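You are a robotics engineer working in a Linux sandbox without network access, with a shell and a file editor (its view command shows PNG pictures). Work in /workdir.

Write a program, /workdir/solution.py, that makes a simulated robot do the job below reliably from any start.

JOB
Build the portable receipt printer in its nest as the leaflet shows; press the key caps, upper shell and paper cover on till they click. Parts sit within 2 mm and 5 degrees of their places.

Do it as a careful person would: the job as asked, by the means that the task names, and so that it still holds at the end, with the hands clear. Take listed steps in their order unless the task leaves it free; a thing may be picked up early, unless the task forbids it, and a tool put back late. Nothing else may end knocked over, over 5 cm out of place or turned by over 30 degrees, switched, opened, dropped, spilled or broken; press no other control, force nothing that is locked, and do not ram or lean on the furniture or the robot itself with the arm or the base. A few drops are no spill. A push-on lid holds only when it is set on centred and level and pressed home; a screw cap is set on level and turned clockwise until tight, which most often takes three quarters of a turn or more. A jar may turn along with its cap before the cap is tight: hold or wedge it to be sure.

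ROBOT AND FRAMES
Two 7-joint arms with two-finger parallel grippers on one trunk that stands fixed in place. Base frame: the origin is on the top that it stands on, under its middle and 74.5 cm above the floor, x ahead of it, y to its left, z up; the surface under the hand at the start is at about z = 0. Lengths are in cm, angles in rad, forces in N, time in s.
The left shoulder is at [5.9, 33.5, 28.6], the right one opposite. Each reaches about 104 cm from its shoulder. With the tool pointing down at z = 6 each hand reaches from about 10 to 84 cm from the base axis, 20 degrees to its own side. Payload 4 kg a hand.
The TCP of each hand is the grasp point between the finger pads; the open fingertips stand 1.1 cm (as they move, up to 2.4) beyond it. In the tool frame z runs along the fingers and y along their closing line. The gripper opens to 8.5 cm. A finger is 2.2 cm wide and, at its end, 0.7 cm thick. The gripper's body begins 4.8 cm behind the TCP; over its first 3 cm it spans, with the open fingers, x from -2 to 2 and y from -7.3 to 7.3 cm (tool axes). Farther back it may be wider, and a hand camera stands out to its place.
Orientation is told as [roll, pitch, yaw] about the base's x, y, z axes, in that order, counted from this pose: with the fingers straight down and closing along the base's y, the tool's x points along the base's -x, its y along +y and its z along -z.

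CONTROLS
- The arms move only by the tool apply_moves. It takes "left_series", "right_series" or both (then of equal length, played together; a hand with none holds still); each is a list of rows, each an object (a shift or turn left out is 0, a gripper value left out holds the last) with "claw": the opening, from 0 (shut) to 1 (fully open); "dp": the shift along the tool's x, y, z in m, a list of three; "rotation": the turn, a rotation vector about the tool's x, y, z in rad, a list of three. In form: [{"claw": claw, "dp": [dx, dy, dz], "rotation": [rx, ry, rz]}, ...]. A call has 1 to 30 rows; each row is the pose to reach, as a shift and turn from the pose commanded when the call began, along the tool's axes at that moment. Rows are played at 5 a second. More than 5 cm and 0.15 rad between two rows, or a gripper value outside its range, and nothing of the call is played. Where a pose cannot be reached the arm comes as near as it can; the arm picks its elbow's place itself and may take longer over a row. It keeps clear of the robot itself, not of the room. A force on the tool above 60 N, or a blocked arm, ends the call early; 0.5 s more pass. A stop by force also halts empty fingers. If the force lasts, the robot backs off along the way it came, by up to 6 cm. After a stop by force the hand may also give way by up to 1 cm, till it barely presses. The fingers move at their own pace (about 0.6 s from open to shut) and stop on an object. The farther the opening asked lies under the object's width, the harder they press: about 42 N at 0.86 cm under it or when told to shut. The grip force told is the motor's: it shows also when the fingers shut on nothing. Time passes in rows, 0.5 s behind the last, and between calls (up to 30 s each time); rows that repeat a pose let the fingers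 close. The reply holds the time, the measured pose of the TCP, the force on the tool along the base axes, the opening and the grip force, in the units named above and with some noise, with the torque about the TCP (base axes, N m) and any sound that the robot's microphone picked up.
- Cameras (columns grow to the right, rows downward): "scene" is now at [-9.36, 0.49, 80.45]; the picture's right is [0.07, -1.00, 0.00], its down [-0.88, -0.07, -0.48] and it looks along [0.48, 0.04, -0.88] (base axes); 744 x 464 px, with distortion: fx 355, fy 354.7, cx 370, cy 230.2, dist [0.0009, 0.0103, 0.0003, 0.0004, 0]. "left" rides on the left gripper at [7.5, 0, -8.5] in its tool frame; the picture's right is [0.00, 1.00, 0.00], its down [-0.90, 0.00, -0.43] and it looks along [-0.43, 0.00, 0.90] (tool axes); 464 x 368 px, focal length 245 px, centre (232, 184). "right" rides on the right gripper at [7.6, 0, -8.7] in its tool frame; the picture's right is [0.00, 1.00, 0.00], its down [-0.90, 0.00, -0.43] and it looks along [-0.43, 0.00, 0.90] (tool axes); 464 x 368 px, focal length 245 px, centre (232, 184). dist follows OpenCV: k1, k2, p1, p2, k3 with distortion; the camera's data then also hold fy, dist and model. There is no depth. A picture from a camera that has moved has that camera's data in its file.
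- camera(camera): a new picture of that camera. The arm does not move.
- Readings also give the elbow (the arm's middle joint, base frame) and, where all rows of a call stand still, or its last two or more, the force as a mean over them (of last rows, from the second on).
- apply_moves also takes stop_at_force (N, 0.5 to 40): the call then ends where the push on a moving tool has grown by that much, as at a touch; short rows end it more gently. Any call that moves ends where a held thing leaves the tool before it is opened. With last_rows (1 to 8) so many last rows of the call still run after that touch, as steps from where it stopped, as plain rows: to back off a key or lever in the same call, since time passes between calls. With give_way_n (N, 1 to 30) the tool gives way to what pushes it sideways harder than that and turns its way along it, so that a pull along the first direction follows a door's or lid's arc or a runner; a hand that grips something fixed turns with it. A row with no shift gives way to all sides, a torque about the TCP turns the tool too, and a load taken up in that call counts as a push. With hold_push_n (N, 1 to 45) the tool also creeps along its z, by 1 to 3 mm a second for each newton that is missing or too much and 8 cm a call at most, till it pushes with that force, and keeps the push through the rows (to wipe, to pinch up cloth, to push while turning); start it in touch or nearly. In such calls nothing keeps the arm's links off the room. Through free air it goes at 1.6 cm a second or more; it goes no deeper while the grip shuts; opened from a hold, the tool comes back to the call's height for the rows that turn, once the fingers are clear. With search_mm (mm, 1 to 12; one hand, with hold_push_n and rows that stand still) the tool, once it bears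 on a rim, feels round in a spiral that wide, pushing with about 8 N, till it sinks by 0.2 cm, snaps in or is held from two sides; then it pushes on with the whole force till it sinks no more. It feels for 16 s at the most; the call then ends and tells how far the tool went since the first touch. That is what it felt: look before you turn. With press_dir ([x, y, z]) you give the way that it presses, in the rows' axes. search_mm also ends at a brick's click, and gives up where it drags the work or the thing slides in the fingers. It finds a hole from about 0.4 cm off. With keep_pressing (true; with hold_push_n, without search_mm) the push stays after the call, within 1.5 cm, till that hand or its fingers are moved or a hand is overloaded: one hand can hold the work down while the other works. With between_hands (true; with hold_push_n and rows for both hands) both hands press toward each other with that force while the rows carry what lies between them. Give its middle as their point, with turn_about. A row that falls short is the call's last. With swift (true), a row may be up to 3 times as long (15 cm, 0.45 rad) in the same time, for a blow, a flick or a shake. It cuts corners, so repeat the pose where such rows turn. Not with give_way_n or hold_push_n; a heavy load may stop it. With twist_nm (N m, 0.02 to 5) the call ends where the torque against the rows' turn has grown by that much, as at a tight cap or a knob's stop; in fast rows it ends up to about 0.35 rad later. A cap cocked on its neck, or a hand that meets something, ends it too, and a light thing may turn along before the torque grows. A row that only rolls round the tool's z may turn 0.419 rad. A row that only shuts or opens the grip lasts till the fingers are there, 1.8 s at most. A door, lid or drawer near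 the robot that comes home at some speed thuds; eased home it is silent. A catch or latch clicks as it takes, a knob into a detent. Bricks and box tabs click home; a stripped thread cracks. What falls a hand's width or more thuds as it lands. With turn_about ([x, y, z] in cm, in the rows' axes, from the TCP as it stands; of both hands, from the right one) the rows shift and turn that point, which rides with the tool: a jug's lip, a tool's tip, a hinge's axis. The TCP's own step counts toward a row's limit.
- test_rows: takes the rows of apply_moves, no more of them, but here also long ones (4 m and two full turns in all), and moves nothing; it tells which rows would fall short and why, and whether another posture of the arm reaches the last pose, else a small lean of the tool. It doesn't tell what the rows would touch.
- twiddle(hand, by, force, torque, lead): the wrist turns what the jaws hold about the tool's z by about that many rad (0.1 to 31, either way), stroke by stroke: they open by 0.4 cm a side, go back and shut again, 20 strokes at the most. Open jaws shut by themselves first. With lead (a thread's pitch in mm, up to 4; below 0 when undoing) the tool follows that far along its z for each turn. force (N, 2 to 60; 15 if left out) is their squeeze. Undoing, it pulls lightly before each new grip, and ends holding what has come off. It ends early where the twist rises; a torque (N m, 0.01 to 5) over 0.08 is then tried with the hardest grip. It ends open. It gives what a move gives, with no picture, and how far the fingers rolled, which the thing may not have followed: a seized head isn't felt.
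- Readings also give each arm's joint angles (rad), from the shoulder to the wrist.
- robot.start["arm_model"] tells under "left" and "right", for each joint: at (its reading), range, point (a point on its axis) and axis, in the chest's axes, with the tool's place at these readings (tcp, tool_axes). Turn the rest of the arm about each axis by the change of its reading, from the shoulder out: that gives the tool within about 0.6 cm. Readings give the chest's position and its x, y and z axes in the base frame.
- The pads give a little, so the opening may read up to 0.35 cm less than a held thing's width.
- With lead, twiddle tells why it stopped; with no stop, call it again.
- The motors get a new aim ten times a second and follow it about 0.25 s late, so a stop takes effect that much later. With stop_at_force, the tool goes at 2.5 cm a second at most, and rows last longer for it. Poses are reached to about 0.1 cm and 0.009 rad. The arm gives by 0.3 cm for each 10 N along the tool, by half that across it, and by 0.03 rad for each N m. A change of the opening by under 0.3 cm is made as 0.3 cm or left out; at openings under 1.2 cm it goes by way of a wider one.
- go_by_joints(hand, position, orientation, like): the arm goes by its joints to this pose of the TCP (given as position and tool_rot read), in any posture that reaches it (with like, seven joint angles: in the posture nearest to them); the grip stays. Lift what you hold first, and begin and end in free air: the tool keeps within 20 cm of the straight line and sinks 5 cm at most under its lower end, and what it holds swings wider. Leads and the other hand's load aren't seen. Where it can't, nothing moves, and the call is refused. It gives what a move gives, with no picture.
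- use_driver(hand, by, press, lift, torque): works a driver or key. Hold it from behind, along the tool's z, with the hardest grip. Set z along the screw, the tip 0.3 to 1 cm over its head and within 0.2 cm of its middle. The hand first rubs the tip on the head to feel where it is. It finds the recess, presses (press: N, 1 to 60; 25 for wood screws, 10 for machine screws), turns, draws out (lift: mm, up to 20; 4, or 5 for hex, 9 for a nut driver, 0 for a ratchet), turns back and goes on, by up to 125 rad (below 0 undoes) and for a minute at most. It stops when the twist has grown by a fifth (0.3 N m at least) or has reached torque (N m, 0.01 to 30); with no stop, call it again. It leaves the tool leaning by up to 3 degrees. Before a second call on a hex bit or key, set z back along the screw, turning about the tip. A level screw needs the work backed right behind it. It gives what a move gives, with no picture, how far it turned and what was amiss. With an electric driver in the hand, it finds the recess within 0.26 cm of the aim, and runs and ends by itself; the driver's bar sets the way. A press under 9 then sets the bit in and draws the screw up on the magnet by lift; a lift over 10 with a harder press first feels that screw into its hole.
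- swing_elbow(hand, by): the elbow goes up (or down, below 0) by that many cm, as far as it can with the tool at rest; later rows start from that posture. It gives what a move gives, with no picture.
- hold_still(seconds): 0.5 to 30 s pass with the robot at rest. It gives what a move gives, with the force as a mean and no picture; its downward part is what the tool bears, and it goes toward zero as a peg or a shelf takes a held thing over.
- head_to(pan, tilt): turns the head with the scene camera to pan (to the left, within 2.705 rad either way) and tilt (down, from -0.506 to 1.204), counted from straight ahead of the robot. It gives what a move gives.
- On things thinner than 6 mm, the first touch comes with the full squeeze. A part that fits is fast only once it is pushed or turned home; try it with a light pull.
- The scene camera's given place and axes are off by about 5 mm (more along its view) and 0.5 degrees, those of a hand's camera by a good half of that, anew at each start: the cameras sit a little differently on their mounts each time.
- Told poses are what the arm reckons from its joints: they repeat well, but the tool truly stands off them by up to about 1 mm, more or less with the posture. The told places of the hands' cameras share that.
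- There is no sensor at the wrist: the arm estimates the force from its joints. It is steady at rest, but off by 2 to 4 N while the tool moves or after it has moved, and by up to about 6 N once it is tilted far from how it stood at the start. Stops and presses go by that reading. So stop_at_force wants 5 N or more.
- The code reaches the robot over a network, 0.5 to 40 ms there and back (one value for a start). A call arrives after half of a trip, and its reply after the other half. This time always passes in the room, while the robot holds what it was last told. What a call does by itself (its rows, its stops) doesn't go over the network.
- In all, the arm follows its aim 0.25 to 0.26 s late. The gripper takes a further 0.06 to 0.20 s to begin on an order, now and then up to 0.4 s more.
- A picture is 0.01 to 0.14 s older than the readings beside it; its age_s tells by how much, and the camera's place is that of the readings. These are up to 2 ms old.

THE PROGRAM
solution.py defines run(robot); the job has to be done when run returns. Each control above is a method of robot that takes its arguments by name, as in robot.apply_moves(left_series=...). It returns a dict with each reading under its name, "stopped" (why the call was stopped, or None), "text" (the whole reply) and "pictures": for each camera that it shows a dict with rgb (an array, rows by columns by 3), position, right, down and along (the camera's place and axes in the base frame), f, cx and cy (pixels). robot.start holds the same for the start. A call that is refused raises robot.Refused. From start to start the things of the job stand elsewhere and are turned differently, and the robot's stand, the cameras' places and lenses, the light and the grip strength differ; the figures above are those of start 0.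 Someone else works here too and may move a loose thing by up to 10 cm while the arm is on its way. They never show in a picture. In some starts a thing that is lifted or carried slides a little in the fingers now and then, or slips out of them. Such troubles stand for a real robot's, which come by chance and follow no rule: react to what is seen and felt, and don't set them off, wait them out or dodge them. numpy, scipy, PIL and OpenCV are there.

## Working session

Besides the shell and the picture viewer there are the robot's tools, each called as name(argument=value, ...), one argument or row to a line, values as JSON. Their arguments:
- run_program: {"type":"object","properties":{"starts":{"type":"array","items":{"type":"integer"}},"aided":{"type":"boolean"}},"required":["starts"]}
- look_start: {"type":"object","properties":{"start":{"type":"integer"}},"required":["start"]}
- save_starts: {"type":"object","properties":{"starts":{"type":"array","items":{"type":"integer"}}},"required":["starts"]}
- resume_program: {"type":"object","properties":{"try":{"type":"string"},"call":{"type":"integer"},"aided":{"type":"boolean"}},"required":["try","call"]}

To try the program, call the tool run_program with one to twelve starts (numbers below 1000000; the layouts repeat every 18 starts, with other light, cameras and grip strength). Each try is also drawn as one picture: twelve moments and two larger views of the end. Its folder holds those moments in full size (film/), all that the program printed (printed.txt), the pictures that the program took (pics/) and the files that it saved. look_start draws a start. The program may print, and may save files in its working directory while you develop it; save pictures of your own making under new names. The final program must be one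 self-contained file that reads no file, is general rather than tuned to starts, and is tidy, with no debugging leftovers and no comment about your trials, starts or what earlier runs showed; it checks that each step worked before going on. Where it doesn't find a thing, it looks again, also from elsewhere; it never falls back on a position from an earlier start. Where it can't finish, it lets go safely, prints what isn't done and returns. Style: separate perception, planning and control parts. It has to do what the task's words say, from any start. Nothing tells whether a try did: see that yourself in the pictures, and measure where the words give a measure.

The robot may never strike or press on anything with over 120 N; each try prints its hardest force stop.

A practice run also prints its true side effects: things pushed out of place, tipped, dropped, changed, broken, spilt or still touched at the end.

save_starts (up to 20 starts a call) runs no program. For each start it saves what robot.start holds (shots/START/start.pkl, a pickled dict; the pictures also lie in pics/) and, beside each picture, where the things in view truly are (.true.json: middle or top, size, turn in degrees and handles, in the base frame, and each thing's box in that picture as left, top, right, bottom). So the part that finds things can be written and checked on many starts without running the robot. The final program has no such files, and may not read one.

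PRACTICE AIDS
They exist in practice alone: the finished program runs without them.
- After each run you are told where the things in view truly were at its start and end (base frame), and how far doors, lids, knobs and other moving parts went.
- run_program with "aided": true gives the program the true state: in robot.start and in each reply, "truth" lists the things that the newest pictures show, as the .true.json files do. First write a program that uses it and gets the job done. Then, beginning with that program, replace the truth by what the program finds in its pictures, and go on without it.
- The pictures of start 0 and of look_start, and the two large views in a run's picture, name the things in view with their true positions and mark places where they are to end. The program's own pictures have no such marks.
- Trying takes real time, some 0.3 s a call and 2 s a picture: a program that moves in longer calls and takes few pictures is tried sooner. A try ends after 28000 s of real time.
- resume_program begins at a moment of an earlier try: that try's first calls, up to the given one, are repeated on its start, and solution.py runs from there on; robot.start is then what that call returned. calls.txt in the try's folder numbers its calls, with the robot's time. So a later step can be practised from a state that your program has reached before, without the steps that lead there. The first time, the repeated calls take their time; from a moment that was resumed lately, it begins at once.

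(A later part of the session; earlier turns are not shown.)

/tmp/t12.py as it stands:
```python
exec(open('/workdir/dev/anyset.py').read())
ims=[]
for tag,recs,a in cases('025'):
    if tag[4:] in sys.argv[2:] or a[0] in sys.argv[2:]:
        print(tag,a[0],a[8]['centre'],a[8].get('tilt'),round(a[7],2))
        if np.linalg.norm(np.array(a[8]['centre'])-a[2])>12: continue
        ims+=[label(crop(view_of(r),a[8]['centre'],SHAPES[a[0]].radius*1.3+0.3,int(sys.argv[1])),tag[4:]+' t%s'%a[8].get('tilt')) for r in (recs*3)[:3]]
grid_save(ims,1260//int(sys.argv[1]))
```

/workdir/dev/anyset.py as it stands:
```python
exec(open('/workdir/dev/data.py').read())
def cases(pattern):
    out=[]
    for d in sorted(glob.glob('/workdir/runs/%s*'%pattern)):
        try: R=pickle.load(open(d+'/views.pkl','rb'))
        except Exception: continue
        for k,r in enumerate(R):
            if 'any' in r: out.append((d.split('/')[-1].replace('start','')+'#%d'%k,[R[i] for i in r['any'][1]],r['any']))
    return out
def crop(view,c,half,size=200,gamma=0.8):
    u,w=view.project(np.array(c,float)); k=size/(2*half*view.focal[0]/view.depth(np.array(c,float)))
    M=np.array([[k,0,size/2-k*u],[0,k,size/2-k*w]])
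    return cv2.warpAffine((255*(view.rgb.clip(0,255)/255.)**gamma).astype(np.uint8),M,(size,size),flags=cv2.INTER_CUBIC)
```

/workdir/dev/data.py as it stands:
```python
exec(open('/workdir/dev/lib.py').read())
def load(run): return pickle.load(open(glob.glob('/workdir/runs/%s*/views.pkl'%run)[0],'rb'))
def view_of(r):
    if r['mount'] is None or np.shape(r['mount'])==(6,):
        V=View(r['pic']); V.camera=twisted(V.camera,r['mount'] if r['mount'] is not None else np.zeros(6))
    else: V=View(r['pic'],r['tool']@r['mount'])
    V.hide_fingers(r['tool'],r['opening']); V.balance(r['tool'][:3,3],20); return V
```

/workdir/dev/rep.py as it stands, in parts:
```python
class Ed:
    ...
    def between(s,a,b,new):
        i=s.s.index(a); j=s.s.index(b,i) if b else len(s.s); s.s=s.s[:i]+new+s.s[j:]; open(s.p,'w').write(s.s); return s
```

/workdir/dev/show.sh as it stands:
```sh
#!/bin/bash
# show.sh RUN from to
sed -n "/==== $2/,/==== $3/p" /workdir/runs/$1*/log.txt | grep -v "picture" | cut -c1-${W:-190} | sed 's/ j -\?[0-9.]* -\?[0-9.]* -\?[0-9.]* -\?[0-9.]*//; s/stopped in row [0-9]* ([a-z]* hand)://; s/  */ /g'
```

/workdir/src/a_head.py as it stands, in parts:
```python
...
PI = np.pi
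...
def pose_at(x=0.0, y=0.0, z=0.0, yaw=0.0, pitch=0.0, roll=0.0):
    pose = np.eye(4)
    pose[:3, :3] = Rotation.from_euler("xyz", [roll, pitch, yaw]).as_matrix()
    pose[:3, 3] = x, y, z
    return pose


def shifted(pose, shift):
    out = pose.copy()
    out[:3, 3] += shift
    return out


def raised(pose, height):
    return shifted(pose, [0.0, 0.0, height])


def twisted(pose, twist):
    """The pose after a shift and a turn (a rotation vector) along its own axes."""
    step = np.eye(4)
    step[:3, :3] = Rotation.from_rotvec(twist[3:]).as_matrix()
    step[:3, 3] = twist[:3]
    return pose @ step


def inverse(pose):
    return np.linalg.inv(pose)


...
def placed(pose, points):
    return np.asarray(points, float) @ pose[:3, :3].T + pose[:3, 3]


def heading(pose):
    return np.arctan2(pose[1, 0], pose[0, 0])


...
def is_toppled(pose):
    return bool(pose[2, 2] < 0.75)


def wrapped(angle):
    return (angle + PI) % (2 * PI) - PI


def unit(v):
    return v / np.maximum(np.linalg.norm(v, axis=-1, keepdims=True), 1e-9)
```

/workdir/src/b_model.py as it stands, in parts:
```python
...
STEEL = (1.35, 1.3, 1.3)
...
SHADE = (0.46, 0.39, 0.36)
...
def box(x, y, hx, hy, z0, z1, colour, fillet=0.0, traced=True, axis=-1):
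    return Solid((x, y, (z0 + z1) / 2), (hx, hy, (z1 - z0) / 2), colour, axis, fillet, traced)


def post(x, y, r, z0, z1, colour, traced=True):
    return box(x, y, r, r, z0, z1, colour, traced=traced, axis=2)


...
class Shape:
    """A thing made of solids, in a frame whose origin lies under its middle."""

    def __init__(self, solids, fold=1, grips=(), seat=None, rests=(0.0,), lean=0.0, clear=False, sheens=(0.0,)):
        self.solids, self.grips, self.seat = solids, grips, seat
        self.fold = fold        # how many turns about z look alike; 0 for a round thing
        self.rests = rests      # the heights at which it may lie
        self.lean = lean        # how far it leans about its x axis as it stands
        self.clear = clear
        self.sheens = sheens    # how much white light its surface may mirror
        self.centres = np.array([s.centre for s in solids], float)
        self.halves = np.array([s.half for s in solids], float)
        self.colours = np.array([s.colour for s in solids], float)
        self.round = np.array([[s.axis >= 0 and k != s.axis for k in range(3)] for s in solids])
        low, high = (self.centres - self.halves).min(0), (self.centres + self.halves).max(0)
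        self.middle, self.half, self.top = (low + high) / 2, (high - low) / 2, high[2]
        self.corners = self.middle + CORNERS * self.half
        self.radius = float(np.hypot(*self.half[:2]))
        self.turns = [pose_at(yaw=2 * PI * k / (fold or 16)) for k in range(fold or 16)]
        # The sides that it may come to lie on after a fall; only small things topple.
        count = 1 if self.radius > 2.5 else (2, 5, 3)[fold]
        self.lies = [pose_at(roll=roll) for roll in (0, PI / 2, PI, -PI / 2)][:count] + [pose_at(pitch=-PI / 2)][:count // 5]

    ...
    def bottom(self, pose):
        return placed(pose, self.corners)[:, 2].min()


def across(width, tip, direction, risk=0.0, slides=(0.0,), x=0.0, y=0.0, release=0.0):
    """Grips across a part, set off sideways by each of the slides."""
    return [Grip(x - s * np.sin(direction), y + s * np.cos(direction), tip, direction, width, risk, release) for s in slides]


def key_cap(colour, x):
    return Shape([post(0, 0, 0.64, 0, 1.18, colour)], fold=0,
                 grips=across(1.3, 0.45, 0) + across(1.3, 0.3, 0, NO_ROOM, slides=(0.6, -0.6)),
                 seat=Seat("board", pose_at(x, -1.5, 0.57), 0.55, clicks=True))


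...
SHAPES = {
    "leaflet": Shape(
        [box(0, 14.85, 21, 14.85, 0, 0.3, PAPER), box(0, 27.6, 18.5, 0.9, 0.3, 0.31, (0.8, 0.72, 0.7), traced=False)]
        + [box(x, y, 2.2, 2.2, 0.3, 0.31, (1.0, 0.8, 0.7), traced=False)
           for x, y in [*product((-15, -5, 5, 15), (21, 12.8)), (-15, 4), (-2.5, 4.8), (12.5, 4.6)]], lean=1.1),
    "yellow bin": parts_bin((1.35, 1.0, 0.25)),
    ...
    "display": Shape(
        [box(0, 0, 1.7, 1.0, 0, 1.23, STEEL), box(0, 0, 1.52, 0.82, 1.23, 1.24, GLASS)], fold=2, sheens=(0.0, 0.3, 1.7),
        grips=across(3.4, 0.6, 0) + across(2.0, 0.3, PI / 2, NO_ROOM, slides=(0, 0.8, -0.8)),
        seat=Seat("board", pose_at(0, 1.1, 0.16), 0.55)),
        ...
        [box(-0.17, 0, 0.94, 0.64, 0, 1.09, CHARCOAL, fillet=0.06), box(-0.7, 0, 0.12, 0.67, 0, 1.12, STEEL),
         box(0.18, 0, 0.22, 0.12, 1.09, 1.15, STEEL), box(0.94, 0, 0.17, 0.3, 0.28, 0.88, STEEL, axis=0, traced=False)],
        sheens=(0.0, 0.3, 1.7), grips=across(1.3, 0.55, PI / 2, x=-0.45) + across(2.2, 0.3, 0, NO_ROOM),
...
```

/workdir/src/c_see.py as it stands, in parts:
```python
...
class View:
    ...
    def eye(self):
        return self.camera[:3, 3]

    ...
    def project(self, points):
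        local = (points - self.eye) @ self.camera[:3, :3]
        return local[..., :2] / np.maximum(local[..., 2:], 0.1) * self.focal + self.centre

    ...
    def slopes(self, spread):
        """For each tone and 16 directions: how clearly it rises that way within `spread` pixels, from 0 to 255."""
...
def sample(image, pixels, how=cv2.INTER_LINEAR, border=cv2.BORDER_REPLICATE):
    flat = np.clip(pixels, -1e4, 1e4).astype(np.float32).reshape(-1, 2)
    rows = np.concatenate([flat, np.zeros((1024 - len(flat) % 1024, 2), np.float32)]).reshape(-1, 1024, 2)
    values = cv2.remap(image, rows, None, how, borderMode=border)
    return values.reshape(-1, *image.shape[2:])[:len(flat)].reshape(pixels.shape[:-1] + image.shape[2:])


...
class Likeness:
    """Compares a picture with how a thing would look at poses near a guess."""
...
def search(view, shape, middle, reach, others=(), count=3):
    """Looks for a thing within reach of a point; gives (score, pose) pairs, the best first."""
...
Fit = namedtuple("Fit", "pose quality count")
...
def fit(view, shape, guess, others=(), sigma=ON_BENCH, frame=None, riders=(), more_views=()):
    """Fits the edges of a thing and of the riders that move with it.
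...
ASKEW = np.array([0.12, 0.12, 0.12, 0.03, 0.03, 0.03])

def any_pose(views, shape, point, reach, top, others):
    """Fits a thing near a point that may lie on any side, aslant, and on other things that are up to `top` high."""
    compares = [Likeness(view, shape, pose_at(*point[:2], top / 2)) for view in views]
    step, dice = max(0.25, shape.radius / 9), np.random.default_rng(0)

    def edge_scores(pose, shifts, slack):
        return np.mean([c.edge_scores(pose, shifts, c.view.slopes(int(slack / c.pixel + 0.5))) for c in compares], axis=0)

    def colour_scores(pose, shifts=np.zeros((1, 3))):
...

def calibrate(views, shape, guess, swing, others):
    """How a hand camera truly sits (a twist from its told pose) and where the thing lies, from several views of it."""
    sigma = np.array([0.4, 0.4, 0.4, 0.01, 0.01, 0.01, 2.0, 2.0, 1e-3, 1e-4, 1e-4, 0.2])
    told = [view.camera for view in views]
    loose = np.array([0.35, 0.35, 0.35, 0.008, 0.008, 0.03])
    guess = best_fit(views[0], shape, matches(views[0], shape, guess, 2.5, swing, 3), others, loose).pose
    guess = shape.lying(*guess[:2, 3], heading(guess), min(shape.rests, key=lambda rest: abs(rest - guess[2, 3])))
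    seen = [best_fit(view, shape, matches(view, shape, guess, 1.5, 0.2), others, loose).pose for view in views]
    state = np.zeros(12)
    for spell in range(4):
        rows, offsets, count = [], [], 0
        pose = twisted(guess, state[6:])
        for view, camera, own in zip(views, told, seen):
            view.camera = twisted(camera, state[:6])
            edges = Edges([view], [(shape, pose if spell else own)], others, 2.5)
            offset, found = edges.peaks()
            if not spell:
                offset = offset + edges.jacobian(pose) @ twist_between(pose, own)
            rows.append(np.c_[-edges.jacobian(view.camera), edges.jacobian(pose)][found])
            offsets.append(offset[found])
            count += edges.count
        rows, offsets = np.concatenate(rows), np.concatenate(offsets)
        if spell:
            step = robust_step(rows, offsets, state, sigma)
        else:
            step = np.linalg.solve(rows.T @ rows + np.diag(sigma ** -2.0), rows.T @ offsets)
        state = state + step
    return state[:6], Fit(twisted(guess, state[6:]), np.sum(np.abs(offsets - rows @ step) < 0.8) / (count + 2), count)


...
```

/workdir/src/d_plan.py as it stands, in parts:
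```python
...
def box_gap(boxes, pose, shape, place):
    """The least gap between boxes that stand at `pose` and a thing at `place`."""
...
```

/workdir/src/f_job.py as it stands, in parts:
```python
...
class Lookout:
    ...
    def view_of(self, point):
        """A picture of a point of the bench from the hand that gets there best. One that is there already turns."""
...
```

View /tmp/m0.png

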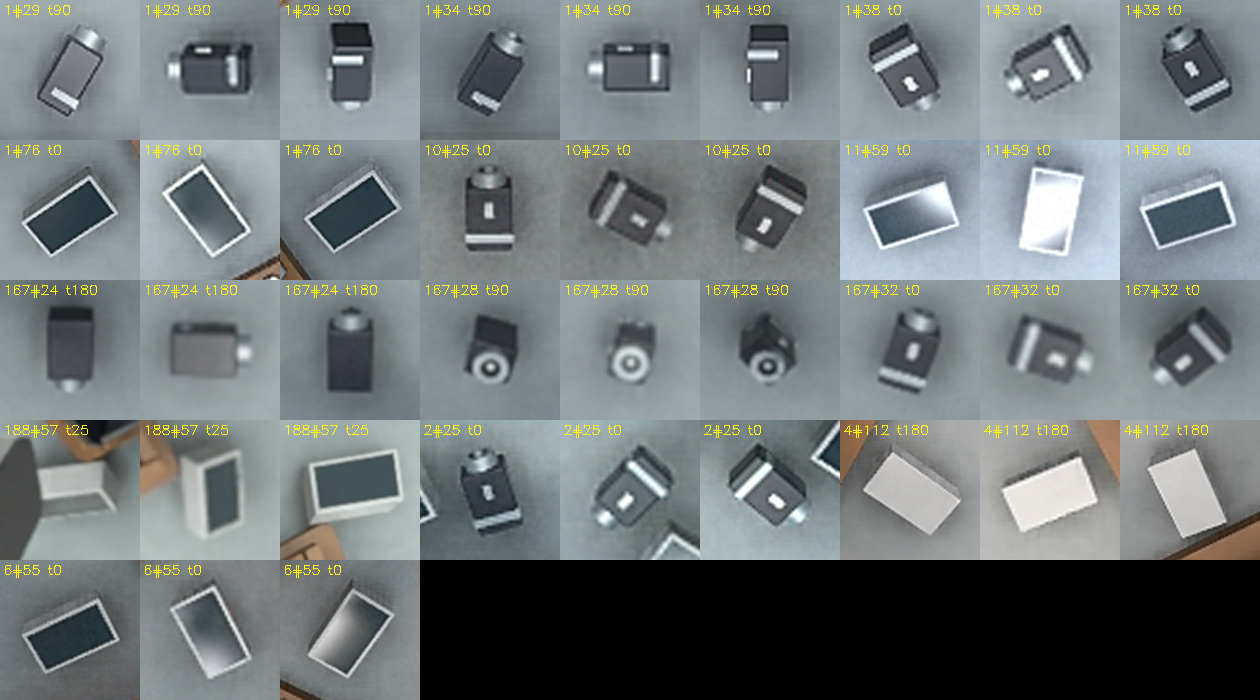

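```bash
cd /workdir && cat > /tmp/t13.py <<'EOF'
exec(open('/workdir/dev/anyset.py').read())
for tag,recs,a in cases('025'):
    n=a[0]; sh=SHAPES[n]
    if ('cap' in n or n=='display') and a[7]>0.5:
        views=[view_of(r) for r in recs]
        mc,mh=(np.array([0,0,0.]),np.array([.17,.17,0])) if 'cap' in n else (np.array([0,0,1.24]),np.array([1.52,.82,0]))
        out=[]
        for pose in (a[6], a[6]@pose_at(z=sh.top,roll=PI)):
            nrm=pose[:3,2]*np.sign(mc[2]-sh.middle[2]); c=placed(pose,mc); s=[]
            dirs=np.array([[1,0,0],[-1,0,0],[0,1,0],[0,-1,0]])
            for v in views:
                cos=nrm@unit(v.eye-c)
                if cos>0.15:
                    g=lambda p: sample(v.rgb,v.project(placed(pose,mc+p))).mean(-1)
                    inner=g(np.r_[dirs*0.1,[[0,0,0]]]).min(); rim=g(dirs*(sh.half+mh)/2)
                    s.append('%.2f:%.2f/%.2f'%(cos,inner/np.median(rim),inner/rim.min()))
            out.append(' '.join(s))
        print(tag[4:].ljust(7),n[:5],'t',a[8].get('tilt'),'est %3.0f'%np.degrees(np.arccos(a[6][2,2])),'| as fit',out[0].ljust(32),'| flipped',out[1])
EOF
python3 /tmp/t13.py; python3 /tmp/t12.py 210 roll cover "printer module" 4#118 4#117 4#116 6#64 | tr '\n' ';'
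```

```text
0#64    red c t 90 est  18 | as fit                                  | flipped 0.91:0.97/2.06 0.85:0.88/1.92 0.87:0.92/1.85
0#68    red c t 90 est  91 | as fit 0.35:0.26/0.30 0.17:0.66/1.48    | flipped 0.30:0.79/0.93
1#76    displ t 0 est   1 | as fit 0.91:0.20/0.32 0.96:0.30/0.31 0.92:0.22/0.23 | flipped 
10#70   green t 90 est  11 | as fit                                  | flipped 0.94:0.83/1.58 0.93:0.92/1.45 0.89:0.92/1.11
10#74   green t 90 est  86 | as fit                                  | flipped 0.30:0.90/1.05 0.23:0.83/1.08
11#59   displ t 0 est   0 | as fit 0.91:0.39/0.41 0.96:1.03/1.06 0.91:0.27/0.31 | flipped 
2#52    red c t 90 est  92 | as fit 0.41:0.53/0.60                   | flipped 0.34:1.02/1.05
2#56    red c t 90 est  90 | as fit 0.36:0.91/0.97                   | flipped 0.21:0.75/0.83 0.24:0.96/1.04
2#60    red c t 180 est   1 | as fit                                  | flipped 0.90:0.15/0.15 0.96:0.38/0.38 0.91:0.28/0.29
4#89    red c t 90 est  91 | as fit 0.36:0.24/0.32                   | flipped 0.33:0.97/1.05
4#93    red c t 90 est  93 | as fit 0.37:0.28/0.30 0.15:0.88/0.93    | flipped 0.33:1.06/1.07
4#97    red c t 0 est   2 | as fit                                  | flipped 0.90:0.99/1.02 0.95:0.98/1.00 0.93:1.00/1.01
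4#112   displ t 180 est   1 | as fit 0.92:0.96/0.98 0.95:0.97/0.97 0.91:0.94/1.02 | flipped 
6#55    displ t 0 est   1 | as fit 0.92:0.19/0.22 0.95:0.36/0.39 0.91:0.48/0.57 | flipped 
9#53    red c t 90 est  91 | as fit 0.38:0.79/0.87                   | flipped 0.34:0.90/1.02
9#57    red c t 90 est  88 | as fit 0.34:0.69/0.70                   | flipped 0.33:0.89/0.98 0.19:0.90/1.10
9#61    red c t 90 est  92 | as fit 0.32:0.81/0.92 0.18:0.95/1.22    | flipped 0.35:0.62/0.67
9#65    red c t 180 est   1 | as fit                                  | flipped 0.92:0.35/0.35 0.95:0.35/0.36 0.90:0.22/0.23
9#75    red c t 90 est  90 | as fit 0.24:0.75/0.80 0.21:0.92/1.01    | flipped 0.22:0.94/1.04
9#79    red c t 90 est  91 | as fit 0.24:0.81/0.93 0.15:0.93/1.07    | flipped 0.40:0.64/0.69
9#83    red c t 135 est 135 | as fit 0.88:0.33/0.34 0.76:0.48/0.51 0.32:0.77/0.81 | flipped 
9#87    red c t 90 est  88 | as fit 0.33:0.53/0.63                   | flipped 0.37:0.92/1.01
9#91    red c t 90 est  90 | as fit 0.31:0.93/0.97                   | flipped 0.41:0.52/0.56
9#95    red c t 90 est  91 | as fit 0.35:0.87/0.94 0.25:0.85/0.97    | flipped 0.28:0.80/0.93
9#99    red c t 180 est   1 | as fit                                  | flipped 0.90:0.27/0.27 0.96:0.37/0.38 0.92:0.19/0.20
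025_0#45 printer module [35.7, 2.8, 3.6] 15 0.73;025_10#41 printer module [35.9, 2.3, 3.5] 18 0.71;025_11#82 roll [36.7, 11.6, 4.6] 65 0.33;025_11#111 roll [36.7, 11.6, 4.6] 65 0.67;025_12#45 printer module [37.7, 1.0, 3.5] 42 0.47;025_12#88 roll [35.4, 1.0, 2.9] 160 0.48;025_3#33 printer module [32.2, -4.0, 3.3] 34 0.42;025_3#71 printer module [32.2, -4.0, 3.3] 34 0.05;025_6#90 cover [36.5, -5.4, 3.1] 50 0.54;
```

View /tmp/m0.png

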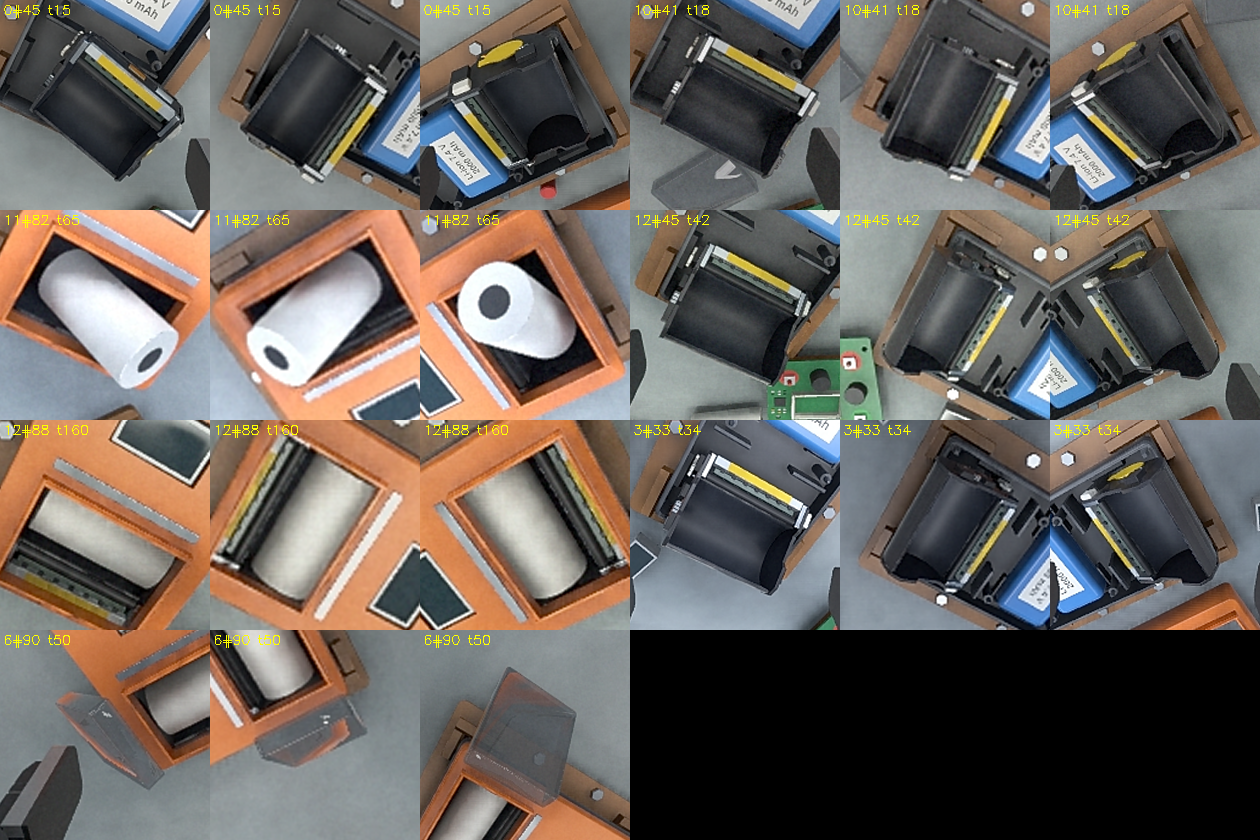

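```bash
cd /workdir && cp -r src /tmp/src_025 && cat dev/rep.py && cat > /tmp/e1.py <<'EOF'
exec(open('/workdir/dev/rep.py').read())
e=Ed('b_model.py')
e('''lean=0.0, clear=False, sheens=(0.0,)):''','''lean=0.0, clear=False, sheens=(0.0,), marked=False):''')
e('''        self.centres = np.array([s.centre''','''        self.marked = marked    # its last solid is a dark mark on one face, and all that tells its top from its bottom
        self.centres = np.array([s.centre''')
e('''    return Shape([post(0, 0, 0.64, 0, 1.18, colour)], fold=0,''','''    return Shape([post(0, 0, 0.64, 0, 1.18, colour), post(0, 0, 0.17, 0, 0.01, SHADE, traced=False)], fold=0, marked=True,''')
e('''fold=2, sheens=(0.0, 0.3, 1.7),
        grips=across(3.4''','''fold=2, sheens=(0.0, 0.3, 1.7), marked=True,
        grips=across(3.4''')
e('''box(0.94, 0, 0.17, 0.3, 0.28, 0.88, STEEL, axis=0, traced=False)''','''box(0.94, 0, 0.17, 0.42, 0.14, 0.98, STEEL, axis=0, traced=False)''')
e=Ed('c_see.py')
e.between('''def any_pose(''','''def calibrate(''','''def right_way_up(views, shape, pose):
    """The pose, turned over if the pictures show the thing's dark mark on its other face."""
    mark, middle, half = shape.centres[-1], shape.middle, shape.halves[-1]
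    ways = np.array([(1, 0, 0), (-1, 0, 0), (0, 1, 0), (0, -1, 0)])

    def shade(pose):
        """The mark's brightness as a share of its rim's; between that of a dark and a plain face where it is hidden."""
        outward = unit(pose[:3, :3] @ (mark - middle))
        values = [sample(view.rgb, view.project(placed(pose, mark + np.array([0.1 * ways, (shape.half + half) / 2 * ways]))))
                  .mean(-1).min(1) for view in views if outward @ unit(view.eye - pose[:3, 3]) > 0.2]
        return min((inside / rim for inside, rim in values), default=0.8)

    return min(pose, pose @ pose_at(z=shape.top, roll=PI), key=shade)


def any_pose(views, shape, point, reach, top, others):
    """Fits a thing near a point that may lie on any side, aslant, and on other things that are up to `top` high."""
    compares = [Likeness(view, shape, pose_at(*point[:2], top / 2)) for view in views]
    step, dice = max(0.25, shape.radius / 9), np.random.default_rng(0)

    def edge_scores(pose, shifts, slack):
        return np.mean([c.edge_scores(pose, shifts, c.view.slopes(int(slack / c.pixel + 0.5))) for c in compares], axis=0)

    def colour_scores(pose, shifts=np.zeros((1, 3))):
        return np.mean([c.colour_scores(pose, shifts) for c in compares], axis=0)

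    def best_shift(pose, reach):
        """The pose at the best place within reach and at any height, with its score."""
        pose, offsets = raised(pose, -shape.bottom(pose)), np.arange(-reach, reach + step, step)
        shifts = np.array(list(product(offsets, offsets, np.arange(-step, top + step, 1.5 * step))))
        scores = edge_scores(pose, shifts, 0.7 * step)
        best = np.argsort(-scores)[:40]
        scores = scores[best] * np.sqrt(0.1 + colour_scores(pose, shifts[best]))
        return scores.max(), shifted(pose, shifts[best[scores.argmax()]])

    def moved(pose, twist):
        frame = pose_at(*placed(pose, shape.middle))
        return twisted(frame, twist) @ inverse(frame) @ pose

    def refined(pose):
        for scale in (1.0, 0.5, 0.25):
            twists = dice.normal(size=(1500, 6)) * scale * np.array([*[step] * 3, *[0.05 + 0.4 / shape.radius] * 2, 0.12])
            pose = moved(pose, twists[np.argsort(-edge_scores(pose, twists, 0.5 * scale * step))[:15]].mean(0))
        pose, quality, count = fit(views[0], shape, pose, others, ASKEW, pose @ pose_at(*shape.middle), more_views=views[1:])
        return Fit(pose, quality, count), edge_scores(pose, np.zeros((1, 3)), 0.04)[0], colour_scores(pose)[0]

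    def best_of(finds, count):
        return [pose for _, pose in sorted(finds, key=first, reverse=True)[:count]]

    level = [best_shift(pose_at(*point[:2], 0, yaw) @ shifted(lie, -placed(lie, shape.middle)), reach)
             for lie, yaw in product(shape.lies, np.arange(0, 2 * PI, PI / 12))
             if is_toppled(lie) or yaw < (2 * PI / shape.fold if shape.fold else 0.1)]
    slants = [slant * np.array([0, 0, 0, np.cos(way), np.sin(way), 0])
              for slant, count in ((0.3, 6), (0.6, 12), (0.9, 12)) for way in np.arange(count) * 2 * PI / count]
    aslant = [best_shift(moved(pose, slant), 3 * step) for pose, slant in product(best_of(level, 5), slants)]
    return [refined(pose) for pose in best_of(level, 6) + best_of(aslant, 8)]


''')
EOF
python3 /tmp/e1.py && cat > dev/test_any.py <<'EOF'
exec(open('/workdir/dev/anyset.py').read())
import multiprocessing as mp
cv2.setNumThreads(1)
C=[c for c in cases(sys.argv[1]) if np.linalg.norm((np.array(c[2][8]['centre'])-c[2][2])[:2])<c[2][3]+5]
def one(k):
    tag,recs,a=C[k]; t=time.process_time()
    r=any_pose([view_of(r) for r in recs],SHAPES[a[0]],a[2],a[3],a[4],[(SHAPES[n],p) for n,p in a[5]])
    return tag,a,r,time.process_time()-t
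with mp.Pool(2) as P: out=P.map(one,range(len(C)),1)
pickle.dump(out,open('/tmp/any_out.pkl','wb')); print(len(out),sum(o[3] for o in out))
EOF
OMP_NUM_THREADS=1 OPENBLAS_NUM_THREADS=1 timeout 570 python3 dev/test_any.py 025
```

```text
class Ed:
    def __init__(s,p): s.p='/workdir/src/'+p; s.s=open(s.p).read()
    def __call__(s,a,b):
        assert s.s.count(a)==1,(s.s.count(a),a)
        s.s=s.s.replace(a,b); open(s.p,'w').write(s.s); return s
    def between(s,a,b,new):
        i=s.s.index(a); j=s.s.index(b,i) if b else len(s.s); s.s=s.s[:i]+new+s.s[j:]; open(s.p,'w').write(s.s); return s
```

```bash
cd /workdir && (OMP_NUM_THREADS=1 OPENBLAS_NUM_THREADS=1 nohup python3 dev/test_any.py 025 > /tmp/any.log 2>&1 &) ; sleep 5; W=170 dev/show.sh 025_start4 "lower shell" "jack" | grep -vE "^park" | head -30 | cut -c1-150; sed -n '1,/==== lower/p' runs/025_start4/log.txt | grep -E "^(find|overview|look_round|calibrate|     +[a-z]+.*MISSING)|calibrated" | cut -c1-120 | head -40
```

```text
==== lower shell at call 137
next_part lower shell
approach lower shell 
 [139] 259.9 l n9 [-1.29, 64.21, 12.83] yaw 0.80 F [2.2, 1.8, -0.5] o 8.53 
 [141] 262.7 r n11 [29.62, -3.14, 10.34] yaw -3.14 F [0.5, -0.8, 1.2] o 8.53 
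 fit nest q0.91 n81 [-0. -0.01 0.01] [-0. 0.1 0.1] | guess 
 fit nest q0.89 n81 [-0. -0. 0.] [-0. 0. 0.] | guess 
 [144] 268.3 r n24 [29.06, 24.09, 8.98] yaw -0.15 F [2.9, 0.5, 0.1] o 8.53 
 best lower shell q0.82 n143 [26.34 20.13 0.02] vs truth [-0.06 0.03 -0.24] 0.4
 best lower shell q0.82 n143 [26.34 20.13 0.02] vs truth [-0.06 0.03 -0.24] 0.4
 fit lower shell q0.82 n143 [-0.01 0.01 0.02] [-0. -0. 0.1] vs truth [-0.06 0.03 -0.24] 0.4 | guess [-0.04 0.04 -0.25] 0.3
take lower shell right cost 1.2 grip [ 4.28 -2.1 1.12 0. 0.24] open 2.0 tilt 0.00 final True
 [146] 272.1 r n4 [29.03, 24.07, 5.99] yaw -0.15 F [0.7, 0.2, 2.6] o 2.08 
 fit lower shell q0.74 n100 [ 0.01 -0.01 0.01] [ 0.1 -0. -0.1] vs truth [-0.05 0.03 -0.23] 0.3 | guess [-0.06 0.03 -0.24] 0.4
 [148] 273.9 r n5 stop_=8 [28.97, 24.01, 3.5] yaw -0.15 F [1.3, -0.7, 1.9] o 2.08 
 [149] 275.0 r n2 [28.96, 24.01, 3.6] yaw -0.15 F [1.1, -0.2, 1.5] o 0.25 
 [150] 276.4 r n5 [29.04, 24.08, 10.2] yaw -0.15 F [0.5, 0.5, -0.7] o 0.0 the held thing left the tool 
 TROUBLE in take the lower shell slipped out of the fingers
free_hands 
find lower shell
view_of [26.4 20.16 0. ]
 [152] 280.9 r n16 [26.35, 20.16, 15.01] yaw -2.10 F [0.4, 0.5, -1.1] o 8.53 
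 best lower shell q0.81 n178 [26.5 20.46 -0.01] vs truth [-0. 0.06 -0.27] 0.5
 best lower shell q0.81 n178 [26.5 20.46 -0.01] vs truth [-0. 0.06 -0.27] 0.5
 fit jack q0.71 n17 [-0.13 0.05 -0. ] [-0. -0. 1.3] vs truth [-0.07 0.09 -0.03] 1.4 | guess [-0.08 -0.05 -0.03] 0.1
 fit board q0.90 n130 [-0.05 0.07 0.01] [ 0. 0. -0.2] vs truth [-0.04 0.07 0.04] 0.2 | guess [-0.1 0.01 0.03] 0.4
next_part lower shell
approach lower shell 
 [155] 287.5 r n17 [29.72, -3.25, 10.4] yaw 0.00 F [0.2, 1.7, 0.7] o 8.53 
 fit nest q0.80 n71 [-0.03 -0. 0.01] [ 0. 0. -0.2] | guess 
overview 23s
      jack MISSING  2
calibrate left
      calibrated on nest [ 0.04 -0.22 -0.11] [0.01 0.07 0.02] q0.94 [31.76  0.98  0.  ] -90.0
calibrate right
      calibrated on nest [ 0.06  0.39 -0.23] [-0.09 -0.02 -0.03] q0.92 [31.8   1.07 -0.  ] -90.0
find lower shell
find battery
find printer module
find red cap
find upper shell
find cover
find jack
look_round 
overview 4s
      jack MISSING  4
```

```bash
cd /workdir && for i in $(seq 57); do [ -s /tmp/any.log ] && break; sleep 10; done; cat /tmp/any.log; ps aux | grep test_any | head -3 | cut -c1-100
```

```text
(no output)
```

```bash
cd /workdir && for i in $(seq 57); do [ -s /tmp/any.log ] && break; sleep 10; done; cat /tmp/any.log
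```

```text
66 1348.030841989
```

```bash
cd /workdir && cat > /tmp/t14.py <<'EOF'
exec(open('/workdir/dev/lib.py').read())
out=pickle.load(open('/tmp/any_out.pkl','rb'))
def err(a,f):
    t=a[8]; sh=SHAPES[a[0]]; tilt=np.degrees(np.arccos(np.clip(f.pose[2,2],-1,1))); tt=t.get('tilt',0)
    c=np.linalg.norm(placed(f.pose,sh.middle)-t['centre']-[0,0,-0.25*(a[0]=='lower shell')])
    dt=abs(tilt-tt) if not sh.marked else min(abs(tilt-tt),abs(180-tilt-tt))
    if a[0]=='roll': dt=0
    dy=abs(np.degrees(wrapped((heading(f.pose)-np.radians(t['yaw']))*sh.fold)/max(sh.fold,1))) if tt<60 or a[0]=='roll' else 0
    return c,dt,dy
def good(a,f): c,dt,dy=err(a,f); return c<0.35 and dt<10 and dy<8
def pen(a,f): return min([box_gap((SHAPES[a[0]].centres,SHAPES[a[0]].halves),f.pose,SHAPES[n],p) for n,p in a[5]]+[SHAPES[a[0]].bottom(f.pose)+0.2])
scores={'old':lambda f,e,c:f.quality*min(1,0.7+c)*(0.9 if is_toppled(f.pose) else 1),'q':lambda f,e,c:f.quality,'qe':lambda f,e,c:f.quality*e,'qc':lambda f,e,c:f.quality*(0.1+c)**.5,'qec':lambda f,e,c:f.quality*e*(0.1+c)**.5,'ec':lambda f,e,c:e*(0.1+c)**.5}
print({k:sum(good(a,max(r,key=lambda x:s(*x))[0]) for _,a,r,_ in out) for k,s in scores.items()},'any good',sum(any(good(a,x[0]) for x in r) for _,a,r,_ in out),len(out))
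for tag,a,r,t in out:
    G=[x for x in r if good(a,x[0])]; B=[x for x in r if not good(a,x[0])]
    s=scores[sys.argv[1]]; g=max(G,key=lambda x:s(*x),default=None); b=max(B,key=lambda x:s(*x),default=None)
    if not g or b and s(*b)>0.85*s(*g) or g[0].quality<0.6:
        d=lambda x:'-' if not x else 'q%.2f n%d e%.2f c%.2f pen%.1f err %.2f %.0f %.0f'%(x[0].quality,x[0].count,x[1],x[2],pen(a,x[0]),*err(a,x[0]))
        print(tag[4:].ljust(7),a[0][:7].ljust(7),'t%3d'%a[8].get('tilt',0),'| good',d(g).ljust(46),'| bad',d(b))
print({n:round(max(t for _,a,_,t in out if a[0]==n)) for n in set(a[0] for _,a,_,_ in out)})
EOF
python3 /tmp/t14.py qe
```

```text
{'old': np.int64(61), 'q': np.int64(61), 'qe': np.int64(62), 'qc': np.int64(61), 'qec': np.int64(62), 'ec': np.int64(55)} any good 64 66
0#64    red cap t 90 | good q0.69 n55 e0.66 c0.24 pen-0.1 err 0.17 2 0     | bad q0.61 n45 e0.67 c0.22 pen-0.4 err 0.14 47 0
1#29    jack    t 90 | good -                                              | bad q0.46 n20 e0.37 c0.09 pen-1.0 err 6.17 65 0
1#38    jack    t  0 | good q0.84 n51 e0.76 c0.51 pen0.0 err 0.19 3 0      | bad q0.84 n51 e0.73 c0.50 pen-0.1 err 0.24 176 0
10#25   jack    t  0 | good q0.83 n48 e0.73 c0.61 pen0.2 err 0.07 2 0      | bad q0.86 n46 e0.69 c0.63 pen0.1 err 0.10 176 2
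10#70   green c t 90 | good q0.62 n49 e0.60 c0.31 pen-0.3 err 0.07 7 0     | bad q0.57 n49 e0.62 c0.31 pen-0.1 err 0.08 13 0
10#74   green c t 90 | good q0.62 n49 e0.66 c0.29 pen-0.3 err 0.10 4 0     | bad q0.61 n50 e0.63 c0.27 pen-0.1 err 0.13 87 0
12#88   roll    t160 | good q0.00 n0 e0.66 c0.09 pen-1.8 err 0.12 0 1      | bad q0.58 n8 e0.36 c0.10 pen-2.4 err 0.54 0 12
167#24  jack    t180 | good q0.69 n44 e0.54 c0.39 pen0.0 err 0.08 6 0      | bad q0.67 n39 e0.58 c0.38 pen-0.1 err 0.13 32 0
167#32  jack    t  0 | good q0.88 n48 e0.70 c0.51 pen0.2 err 0.08 0 0      | bad q0.85 n48 e0.69 c0.52 pen-0.0 err 0.13 175 1
2#25    jack    t  0 | good q0.86 n47 e0.74 c0.29 pen0.1 err 0.06 2 0      | bad q0.86 n45 e0.73 c0.30 pen0.1 err 0.12 177 0
6#90    cover   t 50 | good -                                              | bad q0.62 n20 e0.51 c0.00 pen-2.7 err 6.07 11 1
9#53    red cap t 90 | good q0.81 n58 e0.70 c0.55 pen0.1 err 0.07 0 0      | bad q0.72 n54 e0.68 c0.53 pen0.2 err 0.08 87 0
{'jack': 23, 'board': 36, 'cover': 10, 'lower shell': 57, 'battery': 11, 'printer module': 25, 'upper shell': 39, 'roll': 10, 'green cap': 10, 'red cap': 10, 'display': 12}
```

```bash
cd /workdir && cat >> /tmp/t14.py <<'EOF'
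D={}
for tag,a,r,t in out:
    G=[x for x in r if good(a,x[0])]
    if G:
        g=max(G,key=lambda x:s(*x)); D.setdefault(a[0],[]).append((g[0].quality,g[0].count,g[1],g[2],err(a,g[0])[0],err(a,g[0])[1]))
for n,v in D.items(): print(n,'min',np.min(v,0)[:4].round(2),'max err',np.max(v,0)[4:].round(2))
EOF
python3 /tmp/t14.py qe | tail -11
cat > /tmp/t15.py <<'EOF'
exec(open('/workdir/dev/anyset.py').read())
for run,k,n in (('025_start188',57,'display'),('025_start6',90,'cover'),('025_start1/',29,'jack')):
    R=pickle.load(open('/workdir/runs/%s/views.pkl'%run,'rb')); a=R[k]['any']; r=R[a[1][0]-1]
    for j in (a[1][0]-1,a[1][0]-2)+((a[1][0]-4,a[1][0]-5) if n=='display' else ()):
        r=R[j]; v=view_of(r); p=r['things'].get(n,np.eye(4))[:3,3]
        others=[(SHAPES[m],q) for m,q in r['things'].items() if m not in (n,'board rest') and np.linalg.norm(q[:2,3]-p[:2])<18+SHAPES[m].radius]
        print(run,j,r['tool'][:3,3].round(1),'point',p.round(1),'truth',a[8]['centre'],[(round(s,2),q[:2,3].round(1).tolist()) for s,q in search(v,SHAPES[n],p,14.0,others)][:6])
EOF
python3 /tmp/t15.py
```

```text
{'battery': 11, 'display': 12, 'green cap': 10, 'board': 36, 'lower shell': 57, 'printer module': 25, 'roll': 10, 'cover': 10, 'jack': 23, 'upper shell': 39, 'red cap': 10}
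lower shell min [  0.75 517.     0.64   0.39] max err [0.16 1.14]
printer module min [  0.66 160.     0.63   0.26] max err [0.14 2.79]
red cap min [ 0.69 49.    0.66  0.24] max err [0.19 3.11]
jack min [ 0.61 44.    0.54  0.29] max err [0.19 5.79]
battery min [ 0.64 78.    0.71  0.29] max err [0.1 1.6]
display min [ 0.86 32.    0.76  0.1 ] max err [0.13 0.98]
board min [  0.85 332.     0.82   0.29] max err [0.09 0.67]
green cap min [ 0.62 49.    0.6   0.29] max err [0.1  7.39]
roll min [0.   0.   0.66 0.09] max err [0.12 0.  ]
upper shell min [  0.74 346.     0.69   0.4 ] max err [0.15 0.54]
025_start188 54 [28.5  3.2 15. ] point [28.5  3.2  0. ] truth [31.3, -6.3, 1.0] [(np.float64(0.11), [31.5, -6.6]), (np.float64(0.08), [31.9, -3.4]), (np.float64(0.07), [32.1, -3.9]), (np.float64(0.06), [31.9, -6.0]), (np.float64(0.05), [31.5, -1.0]), (np.float64(0.05), [31.0, -0.6])]
025_start188 53 [ 48.7 -24.6   4.9] point [ 48.6 -23.6   0. ] truth [31.3, -6.3, 1.0] [(np.float64(0.1), [61.6, -18.9]), (np.float64(0.08), [59.0, -20.2]), (np.float64(0.08), [59.0, -20.2]), (np.float64(0.04), [56.6, -20.0]), (np.float64(0.02), [37.7, -19.9]), (np.float64(0.01), [37.8, -19.6])]
025_start188 51 [18.4  3.2  9. ] point [ 48.7 -23.6   0. ] truth [31.3, -6.3, 1.0] []
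025_start188 50 [  2.9 -21.8   5.4] point [ 48.7 -23.6   0. ] truth [31.3, -6.3, 1.0] []
025_start6 87 [36.5  0.7 14.9] point [36.5  0.7  0. ] truth [36.5, -5.4, 3.1] [(np.float64(0.11), [37.5, -5.2]), (np.float64(0.11), [37.4, -5.1]), (np.float64(0.1), [37.7, -4.4]), (np.float64(0.07), [41.4, -0.3]), (np.float64(0.07), [37.5, -4.7]), (np.float64(0.05), [40.5, -3.6])]
025_start6 86 [ 48.7 -31.9   4.5] point [ 48.7 -31.8   0. ] truth [36.5, -5.4, 3.1] [(np.float64(0.45), [48.7, -31.9]), (np.float64(0.19), [49.4, -30.9])]
025_start1/ 26 [25.3 11.1 15. ] point [25.3 11.1  0. ] truth [20.2, 11.7, 0.7] [(np.float64(0.18), [20.9, 11.5]), (np.float64(0.15), [20.8, 11.7]), (np.float64(0.14), [21.3, 11.1]), (np.float64(0.1), [33.6, 0.9]), (np.float64(0.08), [33.7, 0.9]), (np.float64(0.07), [33.0, 0.9])]
025_start1/ 25 [19.1  8.   5.5] point [19.1  7.6 -0. ] truth [20.2, 11.7, 0.7] [(np.float64(0.15), [19.0, 6.6]), (np.float64(0.11), [19.3, 4.0]), (np.float64(0.11), [22.2, 7.9]), (np.float64(0.1), [22.5, 8.3]), (np.float64(0.1), [18.8, 6.6]), (np.float64(0.09), [19.2, 3.7])]
```

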